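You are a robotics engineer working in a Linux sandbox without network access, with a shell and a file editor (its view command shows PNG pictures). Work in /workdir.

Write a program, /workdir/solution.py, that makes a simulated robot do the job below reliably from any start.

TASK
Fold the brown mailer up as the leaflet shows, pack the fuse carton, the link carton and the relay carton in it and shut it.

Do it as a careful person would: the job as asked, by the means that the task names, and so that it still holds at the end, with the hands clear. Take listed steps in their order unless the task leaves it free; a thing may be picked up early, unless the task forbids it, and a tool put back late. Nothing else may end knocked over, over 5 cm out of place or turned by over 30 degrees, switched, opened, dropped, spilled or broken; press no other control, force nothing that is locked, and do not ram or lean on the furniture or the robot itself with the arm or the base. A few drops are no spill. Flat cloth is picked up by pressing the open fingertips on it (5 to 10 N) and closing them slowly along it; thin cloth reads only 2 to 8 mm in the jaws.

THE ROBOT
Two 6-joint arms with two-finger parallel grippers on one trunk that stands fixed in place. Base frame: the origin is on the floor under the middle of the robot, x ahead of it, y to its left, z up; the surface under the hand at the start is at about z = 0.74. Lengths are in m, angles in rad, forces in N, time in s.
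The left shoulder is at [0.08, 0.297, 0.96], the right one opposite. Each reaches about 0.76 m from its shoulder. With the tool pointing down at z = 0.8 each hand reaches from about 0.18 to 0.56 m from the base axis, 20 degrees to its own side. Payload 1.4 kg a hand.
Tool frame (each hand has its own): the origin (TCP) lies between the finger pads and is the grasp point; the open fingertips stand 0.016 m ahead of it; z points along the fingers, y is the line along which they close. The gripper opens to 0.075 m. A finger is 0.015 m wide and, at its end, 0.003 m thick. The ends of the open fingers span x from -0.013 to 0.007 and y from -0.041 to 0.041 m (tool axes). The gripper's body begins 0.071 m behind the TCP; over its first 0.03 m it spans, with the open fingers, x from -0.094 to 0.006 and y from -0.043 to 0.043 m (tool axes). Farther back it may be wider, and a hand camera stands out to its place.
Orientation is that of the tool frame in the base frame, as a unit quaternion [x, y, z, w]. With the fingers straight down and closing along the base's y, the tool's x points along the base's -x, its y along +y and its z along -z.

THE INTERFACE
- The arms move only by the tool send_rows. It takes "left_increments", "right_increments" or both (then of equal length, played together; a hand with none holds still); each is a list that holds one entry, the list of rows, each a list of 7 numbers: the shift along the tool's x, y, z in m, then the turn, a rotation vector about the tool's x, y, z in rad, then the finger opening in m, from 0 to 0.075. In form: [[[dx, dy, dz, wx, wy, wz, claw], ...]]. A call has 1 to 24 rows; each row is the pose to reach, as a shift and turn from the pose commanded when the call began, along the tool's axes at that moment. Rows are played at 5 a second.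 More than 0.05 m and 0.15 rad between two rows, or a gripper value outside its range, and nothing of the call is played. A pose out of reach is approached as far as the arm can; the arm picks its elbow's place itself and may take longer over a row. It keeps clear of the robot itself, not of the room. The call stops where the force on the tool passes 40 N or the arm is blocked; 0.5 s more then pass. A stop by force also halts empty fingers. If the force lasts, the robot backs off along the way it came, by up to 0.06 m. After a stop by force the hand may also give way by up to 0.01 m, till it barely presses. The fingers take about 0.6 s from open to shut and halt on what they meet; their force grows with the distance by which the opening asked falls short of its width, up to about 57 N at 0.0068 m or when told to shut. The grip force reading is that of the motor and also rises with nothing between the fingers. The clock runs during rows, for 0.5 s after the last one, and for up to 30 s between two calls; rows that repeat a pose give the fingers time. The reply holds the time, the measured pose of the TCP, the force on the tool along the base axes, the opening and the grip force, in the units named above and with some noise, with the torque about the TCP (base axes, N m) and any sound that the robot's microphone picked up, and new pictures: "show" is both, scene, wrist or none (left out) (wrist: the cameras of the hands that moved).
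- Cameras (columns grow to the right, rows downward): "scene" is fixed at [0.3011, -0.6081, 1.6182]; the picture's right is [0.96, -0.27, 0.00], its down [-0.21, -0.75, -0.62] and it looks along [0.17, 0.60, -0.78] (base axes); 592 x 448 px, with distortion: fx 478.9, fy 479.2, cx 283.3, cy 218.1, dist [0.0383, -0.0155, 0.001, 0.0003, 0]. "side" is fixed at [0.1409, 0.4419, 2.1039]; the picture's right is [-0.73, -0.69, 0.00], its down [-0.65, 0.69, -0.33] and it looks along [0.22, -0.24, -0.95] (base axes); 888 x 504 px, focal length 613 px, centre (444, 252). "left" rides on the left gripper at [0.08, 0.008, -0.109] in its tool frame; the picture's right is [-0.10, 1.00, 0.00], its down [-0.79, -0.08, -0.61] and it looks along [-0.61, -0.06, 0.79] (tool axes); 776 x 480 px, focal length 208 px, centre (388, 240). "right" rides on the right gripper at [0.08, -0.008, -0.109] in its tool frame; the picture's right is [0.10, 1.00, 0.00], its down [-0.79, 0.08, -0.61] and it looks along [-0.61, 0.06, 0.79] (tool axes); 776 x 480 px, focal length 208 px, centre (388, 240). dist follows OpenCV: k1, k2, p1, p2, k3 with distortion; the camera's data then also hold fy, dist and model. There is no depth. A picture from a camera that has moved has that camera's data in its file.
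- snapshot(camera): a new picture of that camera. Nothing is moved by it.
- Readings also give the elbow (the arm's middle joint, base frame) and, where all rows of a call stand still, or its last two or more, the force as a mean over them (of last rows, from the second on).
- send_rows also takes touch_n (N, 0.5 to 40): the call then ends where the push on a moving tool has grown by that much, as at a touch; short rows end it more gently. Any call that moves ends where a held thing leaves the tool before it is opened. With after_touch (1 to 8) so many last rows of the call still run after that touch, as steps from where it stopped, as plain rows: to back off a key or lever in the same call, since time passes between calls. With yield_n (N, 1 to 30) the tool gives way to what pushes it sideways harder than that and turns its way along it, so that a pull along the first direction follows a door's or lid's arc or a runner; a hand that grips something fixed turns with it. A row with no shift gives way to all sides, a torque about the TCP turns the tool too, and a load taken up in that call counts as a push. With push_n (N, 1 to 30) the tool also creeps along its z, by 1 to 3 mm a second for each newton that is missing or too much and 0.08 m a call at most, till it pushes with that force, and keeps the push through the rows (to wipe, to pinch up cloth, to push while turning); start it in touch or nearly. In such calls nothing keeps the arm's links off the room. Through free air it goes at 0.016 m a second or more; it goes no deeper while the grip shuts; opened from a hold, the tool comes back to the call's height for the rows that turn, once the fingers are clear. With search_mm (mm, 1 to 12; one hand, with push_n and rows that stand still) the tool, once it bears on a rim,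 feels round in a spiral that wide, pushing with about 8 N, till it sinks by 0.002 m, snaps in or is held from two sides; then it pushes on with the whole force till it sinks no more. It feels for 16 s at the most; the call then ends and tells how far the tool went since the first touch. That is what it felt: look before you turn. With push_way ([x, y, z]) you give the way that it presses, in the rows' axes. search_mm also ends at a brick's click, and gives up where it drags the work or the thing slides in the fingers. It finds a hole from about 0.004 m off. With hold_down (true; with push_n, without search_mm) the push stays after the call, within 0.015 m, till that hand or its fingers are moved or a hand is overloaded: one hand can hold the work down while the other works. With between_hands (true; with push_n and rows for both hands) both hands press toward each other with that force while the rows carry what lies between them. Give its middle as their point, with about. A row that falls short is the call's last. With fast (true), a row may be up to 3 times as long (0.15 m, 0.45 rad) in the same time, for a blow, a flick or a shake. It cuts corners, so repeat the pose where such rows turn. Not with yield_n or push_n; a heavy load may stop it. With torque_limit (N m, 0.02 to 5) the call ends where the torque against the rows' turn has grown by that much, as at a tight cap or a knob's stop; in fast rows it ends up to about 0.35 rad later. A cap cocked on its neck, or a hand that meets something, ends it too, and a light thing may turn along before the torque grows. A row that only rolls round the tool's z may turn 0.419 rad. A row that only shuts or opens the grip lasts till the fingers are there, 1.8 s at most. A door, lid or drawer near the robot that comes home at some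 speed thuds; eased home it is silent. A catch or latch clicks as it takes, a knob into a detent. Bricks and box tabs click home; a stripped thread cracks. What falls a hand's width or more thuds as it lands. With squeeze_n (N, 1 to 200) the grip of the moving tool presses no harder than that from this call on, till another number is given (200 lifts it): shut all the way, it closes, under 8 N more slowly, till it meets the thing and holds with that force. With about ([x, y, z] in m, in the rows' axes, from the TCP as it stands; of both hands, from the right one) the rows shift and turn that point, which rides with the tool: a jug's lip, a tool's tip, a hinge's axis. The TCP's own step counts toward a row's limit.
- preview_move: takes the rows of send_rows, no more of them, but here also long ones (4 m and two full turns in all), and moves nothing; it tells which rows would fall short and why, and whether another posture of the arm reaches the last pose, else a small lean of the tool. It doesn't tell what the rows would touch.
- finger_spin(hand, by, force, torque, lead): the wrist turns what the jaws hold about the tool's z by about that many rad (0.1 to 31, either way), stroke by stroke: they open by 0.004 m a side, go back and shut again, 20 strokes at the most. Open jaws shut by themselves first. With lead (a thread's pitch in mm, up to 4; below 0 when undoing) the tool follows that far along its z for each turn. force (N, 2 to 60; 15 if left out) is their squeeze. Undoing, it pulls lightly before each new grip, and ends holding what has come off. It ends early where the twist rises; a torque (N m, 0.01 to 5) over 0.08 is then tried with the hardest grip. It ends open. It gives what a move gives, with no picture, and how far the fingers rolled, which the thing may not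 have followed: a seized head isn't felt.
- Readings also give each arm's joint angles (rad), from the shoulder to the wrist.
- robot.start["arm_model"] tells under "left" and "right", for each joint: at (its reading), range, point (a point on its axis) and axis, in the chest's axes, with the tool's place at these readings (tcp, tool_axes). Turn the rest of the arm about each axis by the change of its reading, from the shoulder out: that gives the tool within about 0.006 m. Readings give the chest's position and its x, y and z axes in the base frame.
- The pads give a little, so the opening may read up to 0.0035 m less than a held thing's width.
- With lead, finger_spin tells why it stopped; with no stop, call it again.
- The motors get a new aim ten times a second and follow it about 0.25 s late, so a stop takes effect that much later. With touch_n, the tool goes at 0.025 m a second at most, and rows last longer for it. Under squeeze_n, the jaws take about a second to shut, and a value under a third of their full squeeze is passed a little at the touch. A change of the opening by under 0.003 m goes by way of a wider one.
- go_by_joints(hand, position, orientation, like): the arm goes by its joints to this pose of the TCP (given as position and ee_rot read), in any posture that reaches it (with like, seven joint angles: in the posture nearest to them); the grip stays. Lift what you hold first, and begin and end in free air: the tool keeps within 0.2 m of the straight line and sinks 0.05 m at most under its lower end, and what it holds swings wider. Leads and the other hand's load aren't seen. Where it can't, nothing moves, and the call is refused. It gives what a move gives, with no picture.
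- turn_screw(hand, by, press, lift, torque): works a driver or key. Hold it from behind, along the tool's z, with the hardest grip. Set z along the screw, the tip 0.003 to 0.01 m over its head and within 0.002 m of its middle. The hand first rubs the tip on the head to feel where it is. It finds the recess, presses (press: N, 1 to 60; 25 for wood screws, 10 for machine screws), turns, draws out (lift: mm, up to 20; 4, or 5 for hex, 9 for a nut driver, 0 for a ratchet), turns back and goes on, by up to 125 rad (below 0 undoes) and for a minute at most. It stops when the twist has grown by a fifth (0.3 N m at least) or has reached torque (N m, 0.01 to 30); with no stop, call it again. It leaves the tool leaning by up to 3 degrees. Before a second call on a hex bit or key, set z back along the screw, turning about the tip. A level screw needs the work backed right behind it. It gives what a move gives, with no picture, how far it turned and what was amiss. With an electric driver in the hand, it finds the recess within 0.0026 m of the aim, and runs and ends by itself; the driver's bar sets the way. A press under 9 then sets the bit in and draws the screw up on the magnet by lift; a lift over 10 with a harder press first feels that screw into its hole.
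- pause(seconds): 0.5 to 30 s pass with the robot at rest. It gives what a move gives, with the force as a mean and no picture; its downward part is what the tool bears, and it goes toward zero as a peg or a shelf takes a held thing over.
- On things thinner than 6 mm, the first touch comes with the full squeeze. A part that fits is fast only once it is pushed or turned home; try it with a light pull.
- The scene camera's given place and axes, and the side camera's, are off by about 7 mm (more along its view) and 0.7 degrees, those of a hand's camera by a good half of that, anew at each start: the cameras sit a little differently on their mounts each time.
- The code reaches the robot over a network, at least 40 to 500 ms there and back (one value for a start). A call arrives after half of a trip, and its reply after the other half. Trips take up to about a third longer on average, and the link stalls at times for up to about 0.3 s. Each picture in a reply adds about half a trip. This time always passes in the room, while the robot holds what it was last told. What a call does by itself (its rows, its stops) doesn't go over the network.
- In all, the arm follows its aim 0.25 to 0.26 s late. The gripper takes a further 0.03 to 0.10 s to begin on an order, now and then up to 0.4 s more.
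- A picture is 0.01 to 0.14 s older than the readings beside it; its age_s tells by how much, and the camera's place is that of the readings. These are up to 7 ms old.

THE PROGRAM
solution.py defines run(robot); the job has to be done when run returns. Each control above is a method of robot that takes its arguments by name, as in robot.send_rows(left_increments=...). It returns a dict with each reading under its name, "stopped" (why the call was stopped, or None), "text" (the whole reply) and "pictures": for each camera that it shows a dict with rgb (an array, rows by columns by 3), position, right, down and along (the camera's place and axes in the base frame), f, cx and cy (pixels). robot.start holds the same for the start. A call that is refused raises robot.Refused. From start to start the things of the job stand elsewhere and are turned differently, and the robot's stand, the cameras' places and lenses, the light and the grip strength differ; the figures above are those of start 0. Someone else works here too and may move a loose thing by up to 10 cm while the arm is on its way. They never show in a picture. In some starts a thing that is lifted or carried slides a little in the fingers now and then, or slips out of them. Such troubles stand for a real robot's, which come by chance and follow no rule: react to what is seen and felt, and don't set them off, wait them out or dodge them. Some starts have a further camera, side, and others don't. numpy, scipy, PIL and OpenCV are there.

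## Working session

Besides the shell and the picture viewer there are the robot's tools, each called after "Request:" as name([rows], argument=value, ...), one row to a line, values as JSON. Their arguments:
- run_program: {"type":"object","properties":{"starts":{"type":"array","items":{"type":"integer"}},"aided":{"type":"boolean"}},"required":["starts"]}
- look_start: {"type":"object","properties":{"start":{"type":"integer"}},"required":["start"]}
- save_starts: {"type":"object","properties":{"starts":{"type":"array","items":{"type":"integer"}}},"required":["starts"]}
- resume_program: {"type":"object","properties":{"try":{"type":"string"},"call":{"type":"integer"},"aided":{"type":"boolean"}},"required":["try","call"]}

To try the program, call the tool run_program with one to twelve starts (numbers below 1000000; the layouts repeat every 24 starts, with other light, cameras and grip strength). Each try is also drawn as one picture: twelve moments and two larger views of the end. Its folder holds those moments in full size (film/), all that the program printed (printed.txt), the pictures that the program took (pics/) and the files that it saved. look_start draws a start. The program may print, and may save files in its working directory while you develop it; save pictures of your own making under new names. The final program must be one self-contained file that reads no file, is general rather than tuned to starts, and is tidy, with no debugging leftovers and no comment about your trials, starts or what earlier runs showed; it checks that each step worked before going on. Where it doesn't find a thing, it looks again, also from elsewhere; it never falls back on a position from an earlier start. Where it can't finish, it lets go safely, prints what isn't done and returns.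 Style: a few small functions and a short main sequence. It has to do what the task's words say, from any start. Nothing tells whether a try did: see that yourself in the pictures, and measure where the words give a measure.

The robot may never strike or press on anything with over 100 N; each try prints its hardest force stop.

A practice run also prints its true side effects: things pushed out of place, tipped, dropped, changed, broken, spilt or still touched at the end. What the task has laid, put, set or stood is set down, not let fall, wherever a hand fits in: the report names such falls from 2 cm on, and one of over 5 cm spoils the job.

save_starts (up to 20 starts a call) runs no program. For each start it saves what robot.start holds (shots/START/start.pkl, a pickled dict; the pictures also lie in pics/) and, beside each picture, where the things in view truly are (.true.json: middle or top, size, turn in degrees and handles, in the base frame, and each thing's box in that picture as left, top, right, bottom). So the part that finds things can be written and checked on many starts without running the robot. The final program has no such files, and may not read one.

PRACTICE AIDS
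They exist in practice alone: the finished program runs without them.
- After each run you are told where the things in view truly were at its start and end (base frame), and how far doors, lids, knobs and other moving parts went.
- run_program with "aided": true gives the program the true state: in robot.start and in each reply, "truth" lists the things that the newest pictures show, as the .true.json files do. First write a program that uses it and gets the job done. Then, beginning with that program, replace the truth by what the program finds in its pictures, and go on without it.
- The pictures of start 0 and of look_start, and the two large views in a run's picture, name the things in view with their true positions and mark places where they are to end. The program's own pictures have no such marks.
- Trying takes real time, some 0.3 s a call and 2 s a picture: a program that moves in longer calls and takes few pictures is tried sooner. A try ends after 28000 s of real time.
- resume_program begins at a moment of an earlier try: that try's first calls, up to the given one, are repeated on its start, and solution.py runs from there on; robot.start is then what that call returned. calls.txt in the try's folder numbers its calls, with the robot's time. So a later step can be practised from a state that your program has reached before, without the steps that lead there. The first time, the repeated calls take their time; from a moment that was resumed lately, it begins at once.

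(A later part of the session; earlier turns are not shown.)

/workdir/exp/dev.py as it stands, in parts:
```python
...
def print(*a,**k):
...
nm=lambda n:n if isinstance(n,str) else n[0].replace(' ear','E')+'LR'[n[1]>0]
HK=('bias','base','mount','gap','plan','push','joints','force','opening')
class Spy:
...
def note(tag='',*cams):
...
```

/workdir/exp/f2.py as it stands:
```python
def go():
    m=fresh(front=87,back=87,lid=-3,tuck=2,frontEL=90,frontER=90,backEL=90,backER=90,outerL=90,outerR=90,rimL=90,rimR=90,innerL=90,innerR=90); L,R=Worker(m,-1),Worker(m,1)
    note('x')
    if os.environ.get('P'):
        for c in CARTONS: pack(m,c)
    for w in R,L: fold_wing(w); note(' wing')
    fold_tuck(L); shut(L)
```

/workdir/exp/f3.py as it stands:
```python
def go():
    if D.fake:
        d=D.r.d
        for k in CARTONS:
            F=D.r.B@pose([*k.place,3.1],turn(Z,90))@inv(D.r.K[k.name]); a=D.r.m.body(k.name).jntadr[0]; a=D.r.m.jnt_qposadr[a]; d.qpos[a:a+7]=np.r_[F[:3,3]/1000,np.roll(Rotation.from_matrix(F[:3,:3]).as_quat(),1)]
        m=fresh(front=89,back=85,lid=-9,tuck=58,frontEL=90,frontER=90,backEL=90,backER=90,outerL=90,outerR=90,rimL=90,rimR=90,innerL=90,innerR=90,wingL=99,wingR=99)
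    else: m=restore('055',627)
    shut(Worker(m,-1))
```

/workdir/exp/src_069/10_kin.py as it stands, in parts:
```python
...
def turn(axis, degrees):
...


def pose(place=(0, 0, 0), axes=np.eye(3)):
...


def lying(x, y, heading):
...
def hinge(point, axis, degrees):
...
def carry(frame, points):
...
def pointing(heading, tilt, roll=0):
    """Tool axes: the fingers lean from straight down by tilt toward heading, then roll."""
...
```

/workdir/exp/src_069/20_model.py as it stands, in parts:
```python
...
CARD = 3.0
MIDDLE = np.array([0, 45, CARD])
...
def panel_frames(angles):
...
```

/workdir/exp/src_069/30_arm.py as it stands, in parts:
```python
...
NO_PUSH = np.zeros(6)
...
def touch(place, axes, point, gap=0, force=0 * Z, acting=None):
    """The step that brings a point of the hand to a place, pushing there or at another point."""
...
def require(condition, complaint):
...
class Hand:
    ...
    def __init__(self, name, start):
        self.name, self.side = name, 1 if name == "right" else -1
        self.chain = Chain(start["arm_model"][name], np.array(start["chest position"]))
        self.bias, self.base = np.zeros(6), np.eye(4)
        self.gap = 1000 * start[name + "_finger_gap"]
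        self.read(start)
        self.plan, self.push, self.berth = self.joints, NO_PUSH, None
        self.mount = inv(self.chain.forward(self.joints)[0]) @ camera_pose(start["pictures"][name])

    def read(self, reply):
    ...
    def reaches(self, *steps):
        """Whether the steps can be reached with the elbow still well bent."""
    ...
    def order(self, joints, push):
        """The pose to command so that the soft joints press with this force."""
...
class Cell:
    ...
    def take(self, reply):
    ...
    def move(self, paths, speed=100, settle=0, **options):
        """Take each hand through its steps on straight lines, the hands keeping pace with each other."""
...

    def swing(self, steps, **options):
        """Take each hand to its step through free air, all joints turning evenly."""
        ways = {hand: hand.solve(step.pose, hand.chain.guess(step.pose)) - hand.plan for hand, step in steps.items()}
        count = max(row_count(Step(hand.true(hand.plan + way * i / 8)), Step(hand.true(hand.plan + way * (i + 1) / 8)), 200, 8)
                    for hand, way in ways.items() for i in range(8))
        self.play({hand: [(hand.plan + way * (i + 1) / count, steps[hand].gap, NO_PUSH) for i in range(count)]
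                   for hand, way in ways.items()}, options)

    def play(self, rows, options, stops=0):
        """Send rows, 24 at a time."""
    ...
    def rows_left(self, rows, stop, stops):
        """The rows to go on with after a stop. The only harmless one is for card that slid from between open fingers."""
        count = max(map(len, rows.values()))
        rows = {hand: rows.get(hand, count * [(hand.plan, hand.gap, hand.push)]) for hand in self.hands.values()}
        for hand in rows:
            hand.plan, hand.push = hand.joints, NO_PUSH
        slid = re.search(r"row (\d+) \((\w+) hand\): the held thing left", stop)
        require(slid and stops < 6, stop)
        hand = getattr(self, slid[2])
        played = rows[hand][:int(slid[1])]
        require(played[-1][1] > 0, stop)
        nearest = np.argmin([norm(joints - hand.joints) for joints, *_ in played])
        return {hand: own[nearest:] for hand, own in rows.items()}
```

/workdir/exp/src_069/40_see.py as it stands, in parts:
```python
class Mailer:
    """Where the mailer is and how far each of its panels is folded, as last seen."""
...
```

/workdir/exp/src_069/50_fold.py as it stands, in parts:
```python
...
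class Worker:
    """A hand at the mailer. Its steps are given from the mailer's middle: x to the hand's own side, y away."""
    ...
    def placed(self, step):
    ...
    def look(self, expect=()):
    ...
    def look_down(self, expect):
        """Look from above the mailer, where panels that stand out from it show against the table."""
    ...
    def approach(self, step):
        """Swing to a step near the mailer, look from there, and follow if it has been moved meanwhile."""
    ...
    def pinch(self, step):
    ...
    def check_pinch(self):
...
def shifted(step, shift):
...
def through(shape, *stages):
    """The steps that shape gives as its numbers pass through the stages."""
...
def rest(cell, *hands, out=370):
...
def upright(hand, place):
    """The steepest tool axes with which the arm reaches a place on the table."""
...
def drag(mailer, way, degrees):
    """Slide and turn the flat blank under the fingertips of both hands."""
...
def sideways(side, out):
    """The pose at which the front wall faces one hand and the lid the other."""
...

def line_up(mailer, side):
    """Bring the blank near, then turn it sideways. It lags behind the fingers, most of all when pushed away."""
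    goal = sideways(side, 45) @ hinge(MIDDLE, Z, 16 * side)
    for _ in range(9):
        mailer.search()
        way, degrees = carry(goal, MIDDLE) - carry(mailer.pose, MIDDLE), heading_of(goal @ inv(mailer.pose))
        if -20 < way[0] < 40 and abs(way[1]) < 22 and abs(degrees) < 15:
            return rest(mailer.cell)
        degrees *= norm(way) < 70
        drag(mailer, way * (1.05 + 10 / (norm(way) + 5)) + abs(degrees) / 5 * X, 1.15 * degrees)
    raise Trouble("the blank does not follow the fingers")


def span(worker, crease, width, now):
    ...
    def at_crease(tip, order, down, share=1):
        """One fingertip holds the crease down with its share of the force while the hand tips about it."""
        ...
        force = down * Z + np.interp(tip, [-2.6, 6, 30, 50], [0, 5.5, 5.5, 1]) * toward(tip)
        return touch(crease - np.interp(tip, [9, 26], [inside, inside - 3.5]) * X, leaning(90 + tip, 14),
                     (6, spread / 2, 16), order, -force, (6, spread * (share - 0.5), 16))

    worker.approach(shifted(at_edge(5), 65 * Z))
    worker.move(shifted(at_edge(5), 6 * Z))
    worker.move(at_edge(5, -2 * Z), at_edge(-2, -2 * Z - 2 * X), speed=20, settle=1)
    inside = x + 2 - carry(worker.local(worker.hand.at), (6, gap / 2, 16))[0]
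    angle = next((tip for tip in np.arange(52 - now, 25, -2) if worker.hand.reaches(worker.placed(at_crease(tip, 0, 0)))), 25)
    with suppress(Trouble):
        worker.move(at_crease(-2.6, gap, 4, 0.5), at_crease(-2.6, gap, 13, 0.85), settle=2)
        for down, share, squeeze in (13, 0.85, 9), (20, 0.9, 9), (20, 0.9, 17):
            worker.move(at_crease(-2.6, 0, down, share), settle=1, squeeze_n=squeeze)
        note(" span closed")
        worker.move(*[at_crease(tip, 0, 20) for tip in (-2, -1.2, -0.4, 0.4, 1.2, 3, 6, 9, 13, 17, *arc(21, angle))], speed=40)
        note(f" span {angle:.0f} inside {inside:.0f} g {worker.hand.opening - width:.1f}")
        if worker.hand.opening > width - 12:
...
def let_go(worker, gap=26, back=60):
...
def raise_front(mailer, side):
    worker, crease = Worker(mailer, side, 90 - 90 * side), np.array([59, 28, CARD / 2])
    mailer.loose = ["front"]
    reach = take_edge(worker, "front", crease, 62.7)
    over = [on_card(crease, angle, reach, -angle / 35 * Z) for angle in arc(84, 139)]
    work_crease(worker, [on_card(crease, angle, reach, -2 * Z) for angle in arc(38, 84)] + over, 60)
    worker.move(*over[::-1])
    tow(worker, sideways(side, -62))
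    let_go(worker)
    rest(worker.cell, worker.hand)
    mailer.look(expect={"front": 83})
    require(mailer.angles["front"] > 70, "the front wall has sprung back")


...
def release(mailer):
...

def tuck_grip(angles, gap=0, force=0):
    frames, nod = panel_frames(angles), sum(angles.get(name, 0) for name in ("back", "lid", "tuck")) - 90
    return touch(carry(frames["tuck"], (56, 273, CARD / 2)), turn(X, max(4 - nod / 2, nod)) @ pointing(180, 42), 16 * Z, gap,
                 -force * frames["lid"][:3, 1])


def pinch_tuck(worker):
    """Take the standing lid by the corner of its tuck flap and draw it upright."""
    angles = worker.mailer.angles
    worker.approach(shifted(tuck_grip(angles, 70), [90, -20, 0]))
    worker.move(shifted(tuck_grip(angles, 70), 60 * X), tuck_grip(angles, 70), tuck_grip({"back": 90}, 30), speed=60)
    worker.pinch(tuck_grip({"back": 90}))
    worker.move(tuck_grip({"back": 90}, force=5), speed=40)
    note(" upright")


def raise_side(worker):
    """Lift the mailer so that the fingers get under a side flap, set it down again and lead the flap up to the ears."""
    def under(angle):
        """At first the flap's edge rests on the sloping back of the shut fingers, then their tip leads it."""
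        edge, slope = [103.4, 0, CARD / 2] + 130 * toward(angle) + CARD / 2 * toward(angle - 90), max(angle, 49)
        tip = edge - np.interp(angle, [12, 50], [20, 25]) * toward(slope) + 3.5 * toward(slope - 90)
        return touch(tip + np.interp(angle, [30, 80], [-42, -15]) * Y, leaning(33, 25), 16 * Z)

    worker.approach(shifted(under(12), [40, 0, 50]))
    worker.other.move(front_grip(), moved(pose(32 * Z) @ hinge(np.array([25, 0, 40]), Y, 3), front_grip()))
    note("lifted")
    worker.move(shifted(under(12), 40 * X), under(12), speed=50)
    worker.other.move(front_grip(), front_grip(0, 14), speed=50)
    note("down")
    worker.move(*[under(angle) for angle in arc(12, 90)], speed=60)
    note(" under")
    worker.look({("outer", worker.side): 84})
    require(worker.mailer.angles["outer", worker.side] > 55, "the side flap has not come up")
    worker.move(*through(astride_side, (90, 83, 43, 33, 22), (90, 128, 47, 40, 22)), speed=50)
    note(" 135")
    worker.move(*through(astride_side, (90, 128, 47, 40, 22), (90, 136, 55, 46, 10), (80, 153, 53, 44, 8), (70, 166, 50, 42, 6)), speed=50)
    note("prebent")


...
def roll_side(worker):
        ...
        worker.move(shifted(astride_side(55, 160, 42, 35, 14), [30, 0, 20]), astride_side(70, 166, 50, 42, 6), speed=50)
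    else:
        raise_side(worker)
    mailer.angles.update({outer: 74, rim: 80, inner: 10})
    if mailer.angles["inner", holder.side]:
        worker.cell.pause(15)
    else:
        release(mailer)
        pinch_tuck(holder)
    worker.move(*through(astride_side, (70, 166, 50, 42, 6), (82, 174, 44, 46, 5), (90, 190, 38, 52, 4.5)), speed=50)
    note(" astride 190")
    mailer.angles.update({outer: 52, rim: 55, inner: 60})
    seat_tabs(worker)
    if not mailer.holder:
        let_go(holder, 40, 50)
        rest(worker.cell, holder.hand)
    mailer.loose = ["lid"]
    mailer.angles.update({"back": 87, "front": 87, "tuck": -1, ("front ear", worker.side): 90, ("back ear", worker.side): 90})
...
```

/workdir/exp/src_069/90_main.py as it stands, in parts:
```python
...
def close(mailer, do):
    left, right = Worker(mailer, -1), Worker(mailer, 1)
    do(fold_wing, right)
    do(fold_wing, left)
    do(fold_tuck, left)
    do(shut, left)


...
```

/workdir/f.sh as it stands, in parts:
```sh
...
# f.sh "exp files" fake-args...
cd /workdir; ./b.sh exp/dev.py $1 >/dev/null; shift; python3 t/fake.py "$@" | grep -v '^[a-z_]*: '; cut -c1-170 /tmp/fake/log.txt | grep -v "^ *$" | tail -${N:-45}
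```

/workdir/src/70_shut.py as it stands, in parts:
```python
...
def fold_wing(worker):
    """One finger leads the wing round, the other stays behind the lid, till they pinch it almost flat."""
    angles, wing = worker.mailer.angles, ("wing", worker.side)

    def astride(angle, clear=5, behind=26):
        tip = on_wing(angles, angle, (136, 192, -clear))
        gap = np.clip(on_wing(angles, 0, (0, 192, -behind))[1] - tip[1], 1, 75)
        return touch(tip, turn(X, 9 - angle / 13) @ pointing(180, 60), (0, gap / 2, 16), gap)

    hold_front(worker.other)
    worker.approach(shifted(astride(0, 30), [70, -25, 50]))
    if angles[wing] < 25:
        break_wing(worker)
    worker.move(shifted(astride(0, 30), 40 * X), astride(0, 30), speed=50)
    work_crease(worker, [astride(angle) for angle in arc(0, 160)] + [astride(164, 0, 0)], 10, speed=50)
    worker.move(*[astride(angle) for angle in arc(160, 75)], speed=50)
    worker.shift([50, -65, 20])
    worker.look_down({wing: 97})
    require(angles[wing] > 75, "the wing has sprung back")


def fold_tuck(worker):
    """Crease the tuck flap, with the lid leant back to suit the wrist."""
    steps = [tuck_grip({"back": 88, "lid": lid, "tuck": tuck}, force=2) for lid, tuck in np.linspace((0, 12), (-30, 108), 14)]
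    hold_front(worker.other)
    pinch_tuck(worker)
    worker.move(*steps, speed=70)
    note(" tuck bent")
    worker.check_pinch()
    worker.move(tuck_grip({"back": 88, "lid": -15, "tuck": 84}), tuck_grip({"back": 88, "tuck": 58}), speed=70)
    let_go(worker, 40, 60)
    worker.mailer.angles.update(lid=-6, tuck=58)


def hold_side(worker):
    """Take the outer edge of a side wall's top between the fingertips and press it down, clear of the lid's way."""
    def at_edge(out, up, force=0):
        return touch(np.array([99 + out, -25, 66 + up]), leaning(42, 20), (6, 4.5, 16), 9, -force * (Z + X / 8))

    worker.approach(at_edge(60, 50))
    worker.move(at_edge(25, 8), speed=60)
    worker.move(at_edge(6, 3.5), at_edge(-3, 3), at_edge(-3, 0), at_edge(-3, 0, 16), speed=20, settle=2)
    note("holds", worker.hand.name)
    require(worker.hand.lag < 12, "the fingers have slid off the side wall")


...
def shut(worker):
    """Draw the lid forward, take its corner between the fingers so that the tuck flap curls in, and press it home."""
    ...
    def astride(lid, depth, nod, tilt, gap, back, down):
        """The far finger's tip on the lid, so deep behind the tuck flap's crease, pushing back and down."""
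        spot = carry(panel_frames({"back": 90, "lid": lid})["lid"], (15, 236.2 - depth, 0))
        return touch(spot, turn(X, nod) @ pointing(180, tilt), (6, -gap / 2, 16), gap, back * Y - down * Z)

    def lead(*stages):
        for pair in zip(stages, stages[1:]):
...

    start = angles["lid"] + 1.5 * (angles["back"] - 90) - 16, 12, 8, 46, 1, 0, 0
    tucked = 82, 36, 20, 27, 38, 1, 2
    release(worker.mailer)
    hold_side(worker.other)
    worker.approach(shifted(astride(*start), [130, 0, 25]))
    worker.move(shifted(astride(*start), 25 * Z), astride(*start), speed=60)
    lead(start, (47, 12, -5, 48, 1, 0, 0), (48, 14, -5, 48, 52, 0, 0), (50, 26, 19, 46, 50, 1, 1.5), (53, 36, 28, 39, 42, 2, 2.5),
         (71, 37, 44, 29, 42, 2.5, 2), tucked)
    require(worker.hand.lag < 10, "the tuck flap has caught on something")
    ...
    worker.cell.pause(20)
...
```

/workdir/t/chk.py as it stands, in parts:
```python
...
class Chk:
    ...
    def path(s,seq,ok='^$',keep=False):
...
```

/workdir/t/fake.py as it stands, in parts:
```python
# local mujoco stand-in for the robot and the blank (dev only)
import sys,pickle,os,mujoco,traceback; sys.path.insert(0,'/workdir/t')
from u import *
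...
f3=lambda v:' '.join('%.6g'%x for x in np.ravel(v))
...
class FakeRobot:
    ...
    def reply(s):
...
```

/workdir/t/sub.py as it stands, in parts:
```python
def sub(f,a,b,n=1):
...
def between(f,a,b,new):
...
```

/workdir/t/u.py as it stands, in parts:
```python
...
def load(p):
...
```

```bash
cd /workdir && cat > /tmp/e.py <<'EOF'
import sys; sys.path.insert(0,'/workdir/t')
from sub import *
f='src/30_arm.py'
sub(f,"self.plan, self.push, self.berth = self.joints, NO_PUSH, None","self.plan, self.push, self.adrift, self.berth = self.joints, NO_PUSH, False, None")
sub(f,"""                   for hand, way in ways.items()}, options)

""","""                   for hand, way in ways.items()}, {})
        for hand in steps:
            if hand.adrift:
                self.anchor(hand)

    def anchor(self, hand):
        \"\"\"Rows count from the last commanded pose, which a stop leaves uncertain: command one outright.\"\"\"
        tool, hand.adrift = hand.order(hand.plan, NO_PUSH), False
        with suppress(self.robot.Refused):
            self.take(self.robot.go_by_joints(
                hand=hand.name, position=(tool[:3, 3] / 1000).tolist(), like=self.reply[hand.name + "_joint angles"],
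                orientation=Rotation.from_matrix(tool[:3, :3]).as_quat().tolist()))

""")
sub(f,"def swing(self, steps, **options):","def swing(self, steps):")
sub(f,"hand.plan, hand.push = hand.joints, NO_PUSH","hand.plan, hand.push, hand.adrift = hand.joints, NO_PUSH, True")
f='src/50_fold.py'
sub(f,"worker.hand.reaches(worker.placed(at_crease(tip, 0, 0)))","worker.hand.reaches(worker.placed(at_crease(tip + 6, 0, 0)))")
sub(f,"""    rest(worker.cell, worker.hand)
    mailer.look(expect={"front": 83})
    require(mailer.angles["front"] > 70, "the front wall has sprung back")
""","""    worker.look_down({"front": 83})
    require(mailer.angles["front"] > 70, "the front wall has sprung back")
    rest(worker.cell, worker.hand)
""")
sub(f,"""    goal = sideways(side, 45) @ hinge(MIDDLE, Z, 16 * side)
""","""    goal = pose(-11 * X) @ sideways(side, 45) @ hinge(MIDDLE, Z, 14 * side)
""")
sub(f,"""        if -20 < way[0] < 40 and abs(way[1]) < 22 and abs(degrees) < 15:""","""        if abs(way[0]) < 30 and abs(way[1]) < 22 and abs(degrees) < 16:""")
sub(f,"""        degrees *= norm(way) < 70
        drag(mailer, way * (1.05 + 10 / (norm(way) + 5)) + abs(degrees) / 5 * X, 1.15 * degrees)""","""        degrees *= norm(way) < 70
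        drag(mailer, beyond(way, 10) + abs(degrees) / 5 * X, beyond(degrees, 8))""")
sub(f,'''def line_up(mailer, side):
    """Bring the blank near, then turn it sideways. It lags behind the fingers, most of all when pushed away."""
''','''def line_up(mailer, side):
    """Bring the blank near, then turn it sideways. It lags behind the fingers, most of all when pushed away."""
    def beyond(change, lag):
        return change * (1.05 + lag / (norm(change) + 5))

''')
sub(f,"turn(X, max(4 - nod / 2, nod)) @ pointing(180, 42)","turn(X, min(76, max(4 - nod / 2, nod))) @ pointing(180, 42)")
between(f,"def pinch_tuck(","def raise_side",'''def pinch_tuck(worker, angles):
    """Get the corner of the tuck flap between the fingers, lead it to these angles and pinch it."""
    now = worker.mailer.angles
    worker.approach(shifted(tuck_grip(now, 70), [90, -20, 0]))
    worker.move(shifted(tuck_grip(now, 70), 60 * X), tuck_grip(now, 70), tuck_grip(angles, 30), speed=60)
    worker.pinch(tuck_grip(angles))
    worker.move(tuck_grip(angles, force=5), speed=40)
    note(" upright")


''')
sub(f,"        pinch_tuck(holder)\n",'        pinch_tuck(holder, {"back": 90})\n')
f='src/70_shut.py'
sub(f,"+ [astride(164, 0, 0)], 10","+ through(astride, (160, 5, 26), (164, 0, 0)), 10")
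between(f,"def fold_tuck(","def hold_side",'''def fold_tuck(worker):
    """Crease the tuck flap, with the lid leant back to suit the wrist."""
    now = [max(0, worker.mailer.angles[name]) for name in ("lid", "tuck")]
    stages = [{"back": 88, "lid": lid, "tuck": tuck} for lid, tuck in [*np.linspace(now, (-30, 108), 15), (-15, 84), (0, 58)]]
    pinch_tuck(worker, stages[0])
    worker.move(*[tuck_grip(stage, force=2) for stage in stages[:-2]], speed=70)
    note(" tuck bent")
    worker.check_pinch()
    worker.move(*map(tuck_grip, stages[-2:]), speed=70)
    let_go(worker, 40, 60)
    worker.mailer.angles.update(lid=-6, tuck=58)


''')
sub(f,"at_edge(-3, 0, 16)","at_edge(-3, 0, 24)")
sub(f,"(15, 236.2 - depth, 0)","(-5, 236.2 - depth, 0)")
sub(f,"""    start = angles["lid"] + 1.5 * (angles["back"] - 90) - 16, 12, 8, 46, 1, 0, 0
    tucked = 82, 36, 20, 27, 38, 1, 2
    release(worker.mailer)
    hold_side(worker.other)
""","""    release(worker.mailer)
    hold_side(worker.other)
    fold_tuck(worker)
    start = angles["lid"] + 1.5 * (angles["back"] - 90) - 16, 12, 8, 46, 1, 0, 0
    tucked = 82, 36, 20, 27, 38, 1, 2
""")
sub('src/90_main.py',"    do(fold_tuck, left)\n","")
sub('exp/dev.py',"HK=('bias','base','mount','gap','plan','push','joints','force','opening')","HK=('bias','base','mount','gap','plan','push','joints','force','opening','adrift','berth')")
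sub('exp/f2.py',"fold_tuck(L); shut(L)","shut(L)")
sub('exp/f3.py',"lid=-9,tuck=58","lid=float(os.environ.get('LID',-5)),tuck=float(os.environ.get('TUCK',1))")
EOF
python3 /tmp/e.py; grep -n "swing(.*, [a-z_]*=" src/*.py | head; sed -n 20,25p t/fake.py | cut -c 200-520; KS=.7 MU=.6 N=70 ./f.sh exp/f3.py 22 425 0 -90
```

```text
="{f3(ch.axes[j])}" damping="{kp*.05}" frictionloss="{.3 if j<3 else .04}"/>'+''.join(geom(c+p,P[p],at) for p in own.get(j,[])))



="400" armature="1"/>'+geom(c+"f%+d"%g,P["f%+d"%g],at.replace("0.45",os.environ.get("MU","0.9")))+geom(c+'F%+d'%g,P['F%+d'%g],at)+geom(c+'p%+d'%g,pad,at.replace('0.45',os.environ.get('MU','1')))+'</body>')
dry run ok
6 10s holds r e[1 1 0] F[3 0 24] g10.1 (425, 2, -90, 0) front=89 back=84 lid=-5 tuck=1 frontER=90 backER=90 outerR=90 rimR=91 innerR=89 wingR=99 frontEL=90 backEL=90 oute
       Rf/rimR:26N Rf/outerR:4N Rf/innerR:1 Rf/front_earR:3
11 19s upright l e[0 -3 0] F[0 0 6] g2.9 (423, 3, -89, 0) back=90 lid=-3 tuck=7
       Rf/rimR:24N Lf/tuck:80N Rf/outerR:7N Rf/innerR:1 Rf/front_earR:3
12 22s tuck bent l e[4 -2 7] F[-4 -8 9] g3.0 (429, 3, -92, 0) back=83 lid=-16 tuck=101 rimR=90 innerR=90
       Rf/rimR:23N Lf/wingL:34N Lf/tuck:76N Rf/outerR:4N Rf/innerR:1 Rf/front_earR:3
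14 26s left l e[0 0 0] F[1 0 0] g40.0 (428, 3, -91, 0) back=86 lid=-5 tuck=59 rimR=91
       Rf/rimR:22N Lf/tuck:62N Rf/outerR:0 Rf/innerR:1 Rf/front_earR:3 Lf/wingL:5
18 36s lead (47, 12, -5) l e[0 1 1] F[0 1 0] g1.0 (422, 6, -88, 0) back=91 lid=44
       Rf/rimR:22N Lf/lid:4N Lf/tuck:0N Rf/outerR:0 Rf/innerR:1 Rf/front_earR:3 LF/tuck:4 LF/lid:7
19 37s lead (48, 14, -5) l e[0 1 1] F[0 1 0] g52.0 (421, 6, -88, 0) tuck=61
       Rf/rimR:22N Lf/lid:1N Lf/tuck:1N Rf/outerR:1 Rf/innerR:2 Rf/front_earR:4
20 38s lead (50, 26, 19) l e[0 -3 -1] F[1 0 1] g50.1 (421, 7, -88, 0) back=84 lid=60 tuck=85
       Rf/rimR:22N Lf/tuck:2N Lf/lid:1N Rf/outerR:1 Rf/innerR:2 Rf/front_earR:4
21 40s lead (53, 36, 28) l e[0 -5 -4] F[1 -2 2] g42.1 (421, 6, -88, 0) lid=64 tuck=111
       Rf/rimR:23N Lf/tuck:3N Lf/lid:3N Rf/outerR:1 Rf/innerR:2 Rf/front_earR:4
22 41s lead (71, 37, 44) l e[1 -3 -3] F[0 -3 2] g42.1  lid=81 tuck=112
       Rf/rimR:23N Lf/tuck:3N Lf/lid:2N Lf/front:3N Rf/outerR:1 Rf/innerR:2 Rf/front_earR:4 Rf/wingR:6
23 43s lead (82, 36, 20) l e[1 2 6] F[-3 -6 12] g38.4  lid=84 tuck=104
       Rf/rimR:23N Lf/tuck:5N Lf/lid:15N Lf/front:0N Rf/outerR:1 Rf/innerR:2 Rf/front_earR:4 Rf/wingR:6
24 44s lead (87, 34, 0) l e[3 6 12] F[-3 -3 18] g38.1  tuck=103
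       Rf/rimR:23N Lf/lid:20N Lf/tuck:4N Rf/outerR:1 Rf/innerR:2 Rf/front_earR:4 Rf/wingR:6
25 46s lead (90, 34, -3) l e[4 7 16] F[-5 -3 29] g38.6  
       Rf/rimR:22N Lf/lid:37N Lf/tuck:7N Rf/outerR:1 Rf/innerR:2 Rf/front_earR:4 Rf/wingR:6
25 46s pressed l e[4 7 16] F[-5 -3 29] g38.6  
29 53s squared l e[-4 -10 -1] F[-3 6 4] g-4.3 (413, 10, -84, 0) front=84 back=91 lid=78 tuck=97
       Rf/rimR:23N Lf/lid:33N Lf/back:9N Lf/tuck:6N Rf/outerR:1 Rf/innerR:2 Rf/front_earR:4 Rf/wingR:5
34 64s shut l e[0 0 0] F[0 0 0] g60.0 (411, 10, -83, 0) back=88 lid=80 tuck=94 rimR=90
       Rf/rimR:22N Lf/back:6N Lf/lid:1 Rf/outerR:1 Rf/innerR:2 Rf/front_earR:5 Rf/wingR:6
END 34 64s real 28s (411, 10, -83, 0) {'fuse carton': (393, 45, 743, 11, 0), 'link carton': (418, -42, 743, 0, 0), 'relay carton': (411, 4, 743, 4, 0)} front=84 back=88 l
!! 34 dry run ok
```

```bash
cd /workdir && sed -i 's/(-5, 236.2 - depth, 0)/(15, 236.2 - depth, 0)/' src/70_shut.py; KS=.7 MU=.6 N=70 ./f.sh exp/f3.py 22 425 0 -90 | sed 's/Rf\/[a-z_]*R:[0-9N]* *//g'; grep -h -A3 "== fold_tuck" runs/069_start3[6-9]/log.txt | head -0; grep -h "tuck bent" runs/069_start*/log.txt | cut -c1-150
```

```text
dry run ok
6 10s holds r e[1 1 0] F[3 0 24] g10.1 (425, 2, -90, 0) front=89 back=84 lid=-5 tuck=1 frontER=90 backER=90 outerR=90 rimR=91 innerR=89 wingR=99 frontEL=90 backEL=90 oute
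       
11 19s upright l e[0 -3 0] F[0 0 6] g2.9 (423, 3, -89, 0) back=90 lid=-3 tuck=7
       Lf/tuck:80N 
12 22s tuck bent l e[4 -2 7] F[-4 -8 9] g3.0 (429, 3, -92, 0) back=83 lid=-16 tuck=101 rimR=90 innerR=90
       Lf/wingL:34N Lf/tuck:76N 
14 26s left l e[0 0 0] F[1 0 0] g40.0 (428, 3, -91, 0) back=86 lid=-5 tuck=59 rimR=91
       Lf/tuck:62N Lf/wingL:5
18 36s lead (47, 12, -5) l e[0 1 1] F[0 1 0] g1.0 (422, 6, -88, 0) back=91 lid=44
       Lf/lid:3N Lf/tuck:1N LF/tuck:4 LF/lid:7
19 37s lead (48, 14, -5) l e[0 0 0] F[0 1 0] g52.0 (421, 7, -88, 0) tuck=62
       Lf/tuck:1N Lf/lid:1N 
20 38s lead (50, 26, 19) l e[1 -3 -1] F[1 -1 1] g50.1 (421, 7, -87, 0) back=84 lid=60 tuck=87
       Lf/tuck:2N Lf/lid:1N 
21 40s lead (53, 36, 28) l e[0 -6 -4] F[1 -3 2] g42.1 (421, 7, -88, 0) lid=64 tuck=112
       Lf/tuck:3N Lf/lid:3N 
22 41s lead (71, 37, 44) l e[1 -4 -4] F[0 -3 2] g42.1  lid=81 tuck=114
       Lf/tuck:3N Lf/lid:3N Lf/front:4N 
23 43s lead (82, 36, 20) l e[1 2 5] F[-3 -7 12] g38.5  lid=84 tuck=107
       Lf/tuck:6N Lf/lid:16N Lf/front:1 
24 44s lead (87, 34, 0) l e[3 5 12] F[-3 -4 19] g38.7  tuck=106
       Lf/lid:25N Lf/tuck:7N 
25 46s lead (90, 34, -3) l e[3 5 16] F[-5 -4 31] g38.9 (421, 6, -88, 0) 
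       Lf/lid:40N Lf/tuck:10N 
25 46s pressed l e[3 5 16] F[-5 -4 31] g38.9  
29 53s squared l e[-4 -10 -1] F[-3 6 4] g-4.3 (413, 10, -84, 0) front=84 back=91 lid=75 tuck=98
       Lf/lid:36N Lf/back:9N Lf/tuck:9N 
34 64s shut l e[0 0 0] F[0 0 0] g60.0 (411, 10, -83, 0) back=87 lid=78 tuck=93 rimR=90
       Lf/back:7N Lf/lid:1 
END 34 64s real 28s (411, 10, -83, 0) {'fuse carton': (396, 45, 743, 10, 0), 'link carton': (419, -42, 743, 0, 0), 'relay carton': (411, 4, 743, 4, 0)} front=84 back=87 l
!! 34 dry run ok
552 1064s tuck bent l e[1 -2 1] F[-3 -2 5] g1.9  lid=-24 tuck=105
556 1320s tuck bent l e[0 -1 3] F[-4 -3 7] g1.9 (431, -6, -88, 0) lid=-21 tuck=104
605 1286s tuck bent l e[2 -1 1] F[-1 -3 2] g2.1 (416, 2, -93, 0) lid=-24 tuck=106
589 1286s tuck bent l e[1 -1 1] F[-3 -1 3] g2.0 (429, 0, -89, 0) lid=-25 tuck=105
558 1181s tuck bent l e[-1 0 1] F[-1 -3 6] g2.1  lid=-22 tuck=104
546 1095s tuck bent l e[2 -1 1] F[-4 -2 6] g2.1 (421, 2, -90, 0) lid=-24 tuck=105
590 1344s tuck bent l e[1 -1 4] F[-2 -3 4] g1.8 (425, 1, -90, 0) lid=-22 tuck=104
577 1180s tuck bent l e[1 -1 1] F[-4 -5 5] g2.2 (431, 0, -91, 0) lid=-25 tuck=106
557 1060s tuck bent l e[-1 0 4] F[-1 -3 6] g2.2  back=84 lid=-20 tuck=103
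```

```bash
cd /workdir && python3 - <<'EOF'
import pickle
R=pickle.load(open('/tmp/fake/rec.pkl','rb'))
for r in R[:26]: print(r['n'],r['call'],r['M'],r['K']['fuse carton'],r['K']['link carton'],r['A']['wing',-1],r['A']['wing',1])
EOF
```

```text
1 send_rows (425, 0, -90, 0) (431, 48, 743, 0, 0) (431, -45, 743, 0, 0) -0.0 -0.0
2 pause (425, 0, -90, 0) (431, 48, 743, 0, 0) (431, -45, 743, 0, 0) 99.0 99.0
3 send_rows (425, 0, -90, 0) (431, 48, 743, 0, 0) (431, -45, 743, 0, 0) 99.0 99.0
4 pause (425, 0, -90, 0) (431, 48, 743, 0, 0) (431, -45, 743, 0, 0) 99.0 99.0
5 send_rows (425, 0, -90, 0) (431, 48, 743, 0, 0) (431, -45, 743, 0, 0) 99.0 99.0
6 send_rows (425, 2, -90, 0) (431, 49, 743, 0, 0) (431, -44, 743, 0, 0) 99.0 99.0
7 send_rows (424, 3, -89, 0) (428, 49, 743, 0, 0) (430, -43, 743, 0, 0) 99.0 99.0
8 pause (423, 3, -89, 0) (428, 49, 743, 0, 0) (430, -43, 743, 0, 0) 99.0 99.0
9 send_rows (422, 3, -89, 0) (426, 48, 743, 1, 0) (429, -43, 743, 0, 0) 99.0 99.0
10 send_rows (423, 3, -89, 0) (426, 48, 743, 1, 0) (429, -43, 743, 0, 0) 99.0 99.0
11 send_rows (423, 3, -89, 0) (426, 48, 743, 1, 0) (429, -43, 743, 0, 0) 99.0 99.0
12 send_rows (429, 3, -92, 0) (431, 49, 743, -1, 0) (432, -44, 743, -3, 0) 99.4 99.0
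13 send_rows (428, 3, -92, 0) (430, 49, 743, -1, 0) (432, -44, 743, -3, 0) 99.0 99.0
14 send_rows (428, 3, -91, 0) (429, 48, 743, -1, 0) (431, -44, 743, -3, 0) 99.0 99.0
15 send_rows (427, 4, -91, 0) (427, 48, 743, 0, 0) (430, -44, 743, -3, 0) 99.0 99.0
16 pause (427, 4, -91, 0) (427, 48, 743, 0, 0) (430, -44, 743, -3, 0) 99.0 99.0
17 send_rows (426, 4, -90, 0) (424, 48, 743, 1, 0) (429, -43, 743, -3, 0) 99.0 99.0
18 send_rows (422, 6, -88, 0) (418, 48, 743, 3, 0) (426, -43, 743, -2, 0) 98.9 98.9
19 send_rows (421, 7, -88, 0) (416, 48, 743, 3, 0) (426, -42, 743, -2, 0) 98.9 98.9
20 send_rows (421, 7, -87, 0) (416, 47, 743, 3, 0) (425, -43, 743, -3, 0) 98.9 98.9
21 send_rows (421, 7, -88, 0) (416, 47, 743, 3, 0) (425, -43, 743, -3, 0) 98.9 98.9
22 send_rows (421, 7, -88, 0) (416, 47, 743, 3, 0) (425, -43, 743, -3, 0) 98.9 98.9
23 send_rows (421, 7, -88, 0) (416, 46, 743, 3, 0) (425, -43, 743, -3, 0) 98.9 98.9
24 send_rows (421, 7, -88, 0) (416, 46, 743, 3, 0) (425, -43, 743, -3, 0) 98.9 98.9
25 send_rows (421, 6, -88, 0) (416, 46, 743, 3, 0) (425, -44, 743, -3, 0) 98.9 98.9
26 pause (421, 6, -88, 0) (416, 46, 743, 3, 0) (425, -44, 743, -3, 0) 98.9 98.9
```

```bash
cd /workdir && sed -i 's/        for k in CARTONS:/        for k in CARTONS*("CART" in os.environ):/' exp/f3.py; sed -i 's/(15, 236.2 - depth, 0)/(-5, 236.2 - depth, 0)/' src/70_shut.py; KS=.7 MU=.6 N=70 ./f.sh exp/f3.py 22 425 0 -90 | sed 's/Rf\/[a-z_]*R:[0-9N]* *//g' | tail -22;  LID=54 TUCK=42 KS=.7 MU=.6 N=70 ./f.sh exp/f3.py 22 425 0 -90 | sed 's/Rf\/[a-z_]*R:[0-9N]* *//g'
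```

```text
       Lf/lid:3N Lf/tuck:0N LF/tuck:5 LF/lid:7
19 37s lead (48, 14, -5) l e[0 1 0] F[0 1 0] g52.0 (412, 8, -84, 0) tuck=64
       Lf/lid:1N Lf/tuck:1N 
20 38s lead (50, 26, 19) l e[0 -3 -2] F[1 -1 1] g50.1 (412, 9, -84, 0) back=84 lid=60 tuck=89
       Lf/tuck:2N Lf/lid:1N 
21 40s lead (53, 36, 28) l e[0 -6 -4] F[0 -3 2] g42.1 (412, 8, -84, 0) lid=64 tuck=114
       Lf/tuck:3N Lf/lid:-0 
22 41s lead (71, 37, 44) l e[0 -4 -4] F[0 -3 1] g42.2 (413, 8, -84, 0) lid=81
       Lf/tuck:3N Lf/lid:3N Lf/front:0 
23 42s lead (82, 36, 20) l e[0 0 0] F[0 -2 2] g38.7  lid=88 tuck=104
       Lf/tuck:6N Lf/lid:7N Lf/front:2 Rf/lid:8
24 44s lead (87, 34, 0) l e[0 -3 -1] F[0 -1 1] g38.0  front=86 back=89 lid=90 tuck=89
       Lf/lid:8N Lf/tuck:8N Rf/lid:5 Lf/front:5
25 45s lead (90, 34, -3) l e[-2 -5 -2] F[0 0 7] g37.9 (412, 9, -83, 0) front=89 back=91 lid=91
       Lf/lid:12N Lf/front:1 Lf/tuck:2 Rf/lid:5
25 45s pressed l e[-2 -5 -2] F[0 0 7] g37.9  
29 52s squared l e[-5 -14 -3] F[-3 5 3] g-4.3 (402, 12, -79, 0) 
       Lf/lid:10N Lf/back:8N Lf/front:2 Lf/tuck:6 Rf/lid:7 
34 63s shut l e[0 0 0] F[0 0 0] g60.0 (400, 12, -77, 0) rimR=90
       Lf/back:0 Lf/lid:1 Rf/lid:8 
END 34 63s real 12s (400, 12, -77, 0) {'fuse carton': (530, 385, 740, 0, 0), 'link carton': (530, -385, 740, 0, 0), 'relay carton': (470, 462, 740, 0, 0)} front=88 back=9
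!! 34 dry run ok
dry run ok
6 10s holds r e[0 0 0] F[2 0 23] g10.0 (425, 2, -90, 0) front=89 back=91 lid=63 tuck=43 frontER=90 backER=90 outerR=90 rimR=91 innerR=89 wingR=99 frontEL=90 backEL=90 out
       
TROUBLE the left hand cannot reach [313. 157. 846.]
END 6 10s real 1s (425, 2, -90, 0) {'fuse carton': (530, 385, 740, 0, 0), 'link carton': (530, -385, 740, 0, 0), 'relay carton': (470, 462, 740, 0, 0)} front=89 back=91 l
!! 6 dry run ok
```

```bash
cd /workdir && cat t/lib.py | head -20; cat > /tmp/r.py <<'EOF'
exec(open('/workdir/t/lib.py').read())
for run_ in ['061_start0','061_start3','061_start7']:
    S=pickle.load(open(f'/workdir/runs/{run_}/states.pkl','rb')); c=Cell(type('R',(),{'start':S['start'],'Refused':KeyError})); s=S[58]
    for h in c.hands.values(): vars(h).update(s['h'][h.name])
    m=Mailer(c); w=Worker(m,-1)
    for P in [(425,0,-90),(408,10,-82),(435,0,-95)]:
        m.pose=lying(*P); o=[]
        for lid in (-30,0,20,40,55,70):
            fr=panel_frames({'back':90,'lid':lid,'tuck':45})
            g=lambda nod,sh=(0,0,0): w.placed(shifted(touch(carry(fr['tuck'],(56,273,1.5)),turn(X,nod)@pointing(180,42),16*Z),sh))
            f=lambda sh:max([n for n in range(0,100,2) if w.hand.reaches(g(n,sh))],default=-1)
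            o.append((lid,f((0,0,0)),f((60,0,0)),f((90,-20,0))))
        print(run_,P,o)
EOF
python3 /tmp/r.py
```

```text
import sys,pickle,time,os; sys.path.insert(0,'/workdir/t')
from u import *
for _f in sorted(glob.glob('/workdir/src/*.py')): exec(compile(open(_f).read(),_f,'exec'))
np.set_printoptions(precision=1,suppress=True,linewidth=200)
TR=[]
def trace(*a): TR.append(a)
def note(*a): pass
def startof(s): return pickle.load(open(f'/workdir/shots/{s}/start.pkl','rb'))
class Rb:
    def __init__(s,n): s.start=startof(n)
wrap=lambda a,p=360:(a+p/2)%p-p/2
061_start0 (425, 0, -90) [(-30, 90, 88, 86), (0, 86, 84, 82), (20, 80, 80, 74), (40, 74, 68, 58), (55, 66, 58, 50), (70, 60, 50, 42)]
061_start0 (408, 10, -82) [(-30, 88, 84, 82), (0, 84, 82, 80), (20, 80, 76, 64), (40, 74, 60, 52), (55, 68, 52, 42), (70, 60, 42, 32)]
061_start0 (435, 0, -95) [(-30, 92, 90, 88), (0, 86, 86, 84), (20, 82, 80, 80), (40, 74, 72, 66), (55, 66, 66, 56), (70, 60, 58, 48)]
061_start3 (425, 0, -90) [(-30, 94, 90, 88), (0, 88, 86, 84), (20, 82, 80, 78), (40, 74, 72, 62), (55, 68, 64, 52), (70, 62, 58, 44)]
061_start3 (408, 10, -82) [(-30, 90, 88, 84), (0, 86, 84, 82), (20, 82, 78, 66), (40, 74, 64, 54), (55, 68, 54, 44), (70, 62, 46, 34)]
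061_start3 (435, 0, -95) [(-30, 96, 94, 90), (0, 90, 88, 86), (20, 84, 82, 80), (40, 76, 74, 72), (55, 68, 66, 60), (70, 62, 60, 54)]
061_start7 (425, 0, -90) [(-30, 92, 90, 86), (0, 86, 84, 84), (20, 82, 80, 78), (40, 74, 72, 60), (55, 68, 60, 50), (70, 60, 54, 42)]
061_start7 (408, 10, -82) [(-30, 88, 86, 84), (0, 86, 82, 82), (20, 80, 78, 66), (40, 74, 62, 54), (55, 68, 52, 44), (70, 62, 44, 34)]
061_start7 (435, 0, -95) [(-30, 94, 92, 90), (0, 88, 86, 84), (20, 82, 80, 80), (40, 74, 72, 68), (55, 68, 66, 58), (70, 60, 58, 52)]
```

```bash
cd /workdir && cat > /tmp/e.py <<'EOF'
import sys; sys.path.insert(0,'/workdir/t')
from sub import *
f='src/50_fold.py'
between(f,"def tuck_grip(","def raise_side",'''def tuck_grip(back, lid, tuck, gap=0, force=0):
    """The fingers at the corner of the tuck flap, nodding with it as far as the wrist allows."""
    frames, nod = panel_frames({"back": back, "lid": lid, "tuck": tuck}), back + lid + tuck - 90
    axes = turn(X, min(max(4 - nod / 2, nod), 82 - 0.6 * lid)) @ pointing(180, 42)
    return touch(carry(frames["tuck"], (56, 273, CARD / 2)), axes, 16 * Z, gap, -force * frames["lid"][:3, 1])


def pinch_tuck(worker):
    """Take the lid by the corner of its tuck flap and draw it upright."""
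    now = [worker.mailer.angles[name] for name in ("back", "lid", "tuck")]
    drawn = 90, 0, max(0, now[2])
    worker.approach(shifted(tuck_grip(now[0], min(0, now[1]), now[2], 70), [90, -20, 0]))
    worker.move(shifted(tuck_grip(*now, 70), 60 * X), tuck_grip(*now, 70), *through(tuck_grip, (*now, 30), (*drawn, 30)), speed=60)
    worker.pinch(tuck_grip(*drawn))
    worker.move(tuck_grip(*drawn, force=5), speed=40)
    note(" upright")


''')
sub(f,'        pinch_tuck(holder, {"back": 90})\n',"        pinch_tuck(holder)\n")
f='src/70_shut.py'
between(f,"def fold_tuck(","def hold_side",'''def fold_tuck(worker):
    """Crease the tuck flap, with the lid leant back to suit the wrist."""
    stages = np.linspace((88, 0, max(12, worker.mailer.angles["tuck"])), (88, -30, 108), 14)
    pinch_tuck(worker)
    worker.move(*[tuck_grip(*stage, force=2) for stage in stages], speed=70)
    note(" tuck bent")
    worker.check_pinch()
    worker.move(tuck_grip(88, -15, 84), tuck_grip(88, 0, 58), speed=70)
    let_go(worker, 40, 60)
    worker.mailer.angles.update(lid=-6, tuck=58)


''')
EOF
python3 /tmp/e.py;  LID=54 TUCK=42 KS=.7 MU=.5 N=70 ./f.sh exp/f3.py 22 425 0 -90 | sed 's/Rf\/[a-z_]*R:[0-9N]* *//g'; grep -A200 "== shut" runs/069_start39/log.txt | cut -c1-150 | head -70
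```

```text
dry run ok
6 10s holds r e[0 1 0] F[2 0 23] g10.0 (425, 2, -90, 0) front=89 back=91 lid=63 tuck=43 frontER=90 backER=90 outerR=90 rimR=91 innerR=89 wingR=99 frontEL=90 backEL=90 out
       
12 24s upright l e[-1 -3 -4] F[0 0 4] g3.0 (417, 6, -86, 0) back=84 lid=10 tuck=37
       Lf/tuck:64N 
13 27s tuck bent l e[4 -2 7] F[-5 -7 9] g3.0 (426, 5, -90, 0) lid=-14 tuck=99 rimR=90 innerR=90 wingL=101
       Lf/wingL:36N Lf/tuck:83N 
15 30s left l e[0 0 0] F[1 0 0] g40.0 (424, 5, -89, 0) back=87 lid=7 tuck=58 rimR=91 wingL=99
       Lf/tuck:63N Lf/wingL:4
19 39s lead (47, 12, -5) l e[0 1 1] F[0 1 0] g1.0 (418, 8, -86, 0) back=91 lid=44
       Lf/lid:1N Lf/tuck:0 
20 41s lead (48, 14, -5) l e[0 1 0] F[0 1 0] g52.0 (417, 8, -85, 0) tuck=60
       Lf/lid:1N Lf/tuck:1N 
21 42s lead (50, 26, 19) l e[0 -3 -2] F[1 -1 1] g50.1  back=84 lid=61 tuck=84
       Lf/tuck:2N Lf/lid:0N 
22 44s lead (53, 36, 28) l e[0 -5 -4] F[0 -3 2] g42.1  lid=65 tuck=110
       Lf/tuck:3N Lf/lid:2N 
23 45s lead (71, 37, 44) l e[1 -3 -3] F[0 -3 2] g42.1  lid=81 tuck=112
       Lf/tuck:3N Lf/lid:2N Lf/front:3N 
24 46s lead (82, 36, 20) l e[0 -3 -2] F[0 -2 1] g38.1  front=86 lid=90 tuck=86
       Lf/tuck:5N Lf/lid:4N Lf/front:1 Rf/lid:7
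25 48s lead (87, 34, 0) l e[-1 -2 -1] F[0 -1 0] g38.0  back=90 lid=88 tuck=91
       Lf/tuck:2N Lf/lid:2N Lf/front:5 Rf/lid:5
26 49s lead (90, 34, -3) l e[-2 -5 -2] F[0 0 7] g37.9 (416, 9, -85, 0) front=89 back=91 lid=91 tuck=89
       Lf/lid:11N Lf/front:1 Lf/tuck:2 Rf/lid:6
26 49s pressed l e[-2 -5 -2] F[0 0 7] g37.9  
30 56s squared l e[-4 -13 -2] F[-3 5 3] g-4.3 (406, 12, -79, 0) 
       Lf/back:9N Lf/lid:11N Lf/front:2 Lf/tuck:6 Rf/lid:8 
35 67s shut l e[0 0 0] F[0 0 0] g60.0 (403, 13, -78, 0) rimR=90
       Lf/back:5N Lf/lid:1 Rf/lid:9 
END 35 67s real 12s (403, 13, -78, 0) {'fuse carton': (530, 385, 740, 0, 0), 'link carton': (530, -385, 740, 0, 0), 'relay carton': (470, 462, 740, 0, 0)} front=89 back=9
!! 35 dry run ok
591 == shut -1 1291s
592 1294s left r e[1 -2 -3] F[-1 0 -1] g26.4  lid=-3
597    look 571 0.36 [-1. -0. -0.]   
601 1309s holds r e[3 -2 -5] F[1 2 13] g10.1 (429, 3, -89, 0) 
605    look 525 0.35 [2. 0. 0.]   
607 1324s lead (47, 12, -5) l e[2 9 3] F[0 5 2] g0.2  back=91 lid=40
608 1326s lead (48, 14, -5) l e[2 0 1] F[1 3 2] g52.3 (413, 7, -80, 0) lid=46 tuck=56
609 1328s lead (50, 26, 19) l e[3 -13 -3] F[1 -2 4] g50.6  lid=57 tuck=89
610 1330s lead (53, 36, 28) l e[-1 -13 -9] F[-3 -4 3] g42.2 (431, 2, -90, 0) lid=67 tuck=90
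611 1332s lead (71, 37, 44) l e[-1 -5 -5] F[-1 -5 6] g42.1 (440, 0, -94, 0) front=91 rimL=94 lid=78 tuck=86
612 1334s lead (82, 36, 20) l e[-1 -2 -2] F[0 0 1] g38.0 (440, -1, -95, 0) lid=82 tuck=58
613 1336s lead (87, 34, 0) l e[0 0 0] F[-2 -3 2] g37.6  lid=85 tuck=54
614 1338s lead (90, 34, -3) l e[0 -1 0] F[-2 -3 10] g37.6  lid=87 tuck=44
616 1338s pressed l e[0 -1 0] F[-2 -3 10] g37.6  
620 1369s squared l e[-3 0 -1] F[-3 7 3] g0.1 (432, 2, -91, 0) innerL=86 lid=54 tuck=41
628    look 1022 0.39 [0. 1. 0.]   
629 1382s shut l e[1 -2 -1] F[-1 2 1] g59.5 (431, 2, -91, 0) tuck=43
!! 629 shut: the lid has come up again
635    look 1012 0.4 [0. 1. 0.]   
639    look 501 0.32 [-2.  0.  1.]   
643 1402s holds r e[3 -3 -4] F[4 1 13] g8.9 (432, 2, -91, 0) 
647    look 451 0.34 [ 0. -0.  0.]   
649 1416s lead (47, 12, -5) l e[1 0 -1] F[-2 -5 -1] g0.3  
650 1418s lead (48, 14, -5) l e[1 0 0] F[1 5 0] g51.9  
651 1419s lead (50, 26, 19) l e[-1 -1 -1] F[2 2 0] g50.0  lid=66 tuck=46
652 1422s lead (53, 36, 28) l e[-2 -15 -10] F[0 -4 3] g42.8  lid=77 tuck=47
653 1424s lead (71, 37, 44) l e[-3 3 3] F[-4 -6 11] g42.1 (447, -4, -99, 0) lid=87
654 1426s lead (82, 36, 20) l e[-1 0 -1] F[-1 -1 1] g38.1 (448, -4, -99, 0) lid=82 tuck=50
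655 1428s lead (87, 34, 0) l e[0 2 0] F[-3 -3 1] g38.1  lid=85
656 1430s lead (90, 34, -3) l e[0 0 0] F[-3 -3 10] g37.7  lid=87 tuck=43
658 1430s pressed l e[0 0 0] F[-3 -3 10] g37.7  
662 1460s squared l e[-2 5 0] F[-3 10 4] g0.0 (440, 0, -96, 0) rimR=81 innerR=98 lid=54 tuck=41
670    look 1033 0.36 [-0.  1.  1.]   
671 1474s shut l e[3 0 1] F[-1 2 0] g60.0  tuck=42
!! 671 shut: the lid has come up again
677    look 1039 0.36 [-0.  1.  1.]   
681    look 542 0.32 [-2. -1.  1.]   
685 1494s holds r e[4 -3 -4] F[4 -1 15] g8.8 (440, 1, -96, 0) 
689    look 486 0.34 [ 0. -0.  1.]   
691 1508s lead (47, 12, -5) l e[1 0 0] F[-1 -3 0] g0.1  
692 1510s lead (48, 14, -5) l e[1 0 -1] F[1 4 -2] g51.9  
693 1512s lead (50, 26, 19) l e[0 -1 -2] F[0 2 0] g51.0  lid=67 tuck=46
694 1514s lead (53, 36, 28) l e[-2 -15 -10] F[-1 -4 2] g42.5  lid=78 tuck=48
695 1516s lead (71, 37, 44) l e[-2 3 3] F[-5 -6 9] g42.4 (455, -6, -104, 0) lid=87
696 1518s lead (82, 36, 20) l e[-1 0 0] F[-1 -2 2] g37.9 (456, -7, -104, 0) lid=82 tuck=50
697 1520s lead (87, 34, 0) l e[0 2 0] F[-2 -4 2] g37.9 (456, -6, -104, 0) lid=86
698 1522s lead (90, 34, -3) l e[0 0 0] F[-1 -2 10] g37.8  lid=88 tuck=41
700 1522s pressed l e[0 0 0] F[-1 -2 10] g37.8  
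704 1553s squared l e[-2 5 0] F[-3 9 3] g0.0 (447, -2, -100, 0) lid=54
712    look 1035 0.45 [0. 0. 1.]   
713 1567s shut l e[0 0 0] F[1 -1 -1] g59.7 (447, -1, -100, 0) tuck=42
!! 713 shut: the lid has come up again
719    look 1043 0.4 [0. 0. 1.]   
723    look 552 0.32 [-2. -1.  1.]   
727 1586s holds r e[5 -1 -4] F[1 1 13] g9.4 (447, 1, -100, 0) 
731    look 495 0.33 [1. 0. 0.]   
733 1600s lead (47, 12, -5) l e[1 0 0] F[-1 -3 1] g0.0  
734 1602s lead (48, 14, -5) l e[0 -1 0] F[1 3 0] g52.3  
735 1604s lead (50, 26, 19) l e[0 -1 -1] F[1 4 -1] g49.9  lid=66 tuck=45
736 1606s lead (53, 36, 28) l e[-3 -14 -10] F[-1 -5 -2] g42.0 (449, 0, -101, 0) lid=78 tuck=50
737 1608s lead (71, 37, 44) l e[-2 1 3] F[-3 -4 8] g41.5 (461, -8, -107, 0) lid=87
738 1611s lead (82, 36, 20) l e[-1 1 0] F[0 -1 2] g38.0  lid=83 tuck=51
739 1613s lead (87, 34, 0) l e[0 2 0] F[-3 -3 2] g37.9  lid=86
740 1614s lead (90, 34, -3) l e[1 1 0] F[0 2 12] g37.8  lid=88 tuck=39
742 1614s pressed l e[1 1 0] F[0 2 12] g37.8  
746 1645s squared l e[-1 5 -1] F[-3 8 4] g0.0 (454, -3, -104, 0) rimL=93 lid=54 tuck=41
754    look 1096 0.38 [-0.  0.  1.]   
755 1659s shut l e[2 -1 1] F[-1 1 1] g59.8  tuck=42
!! 755 shut: the lid has come up again
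!! 757 Stopped, as shut keeps going wrong. Not done: shutting the mailer.
```

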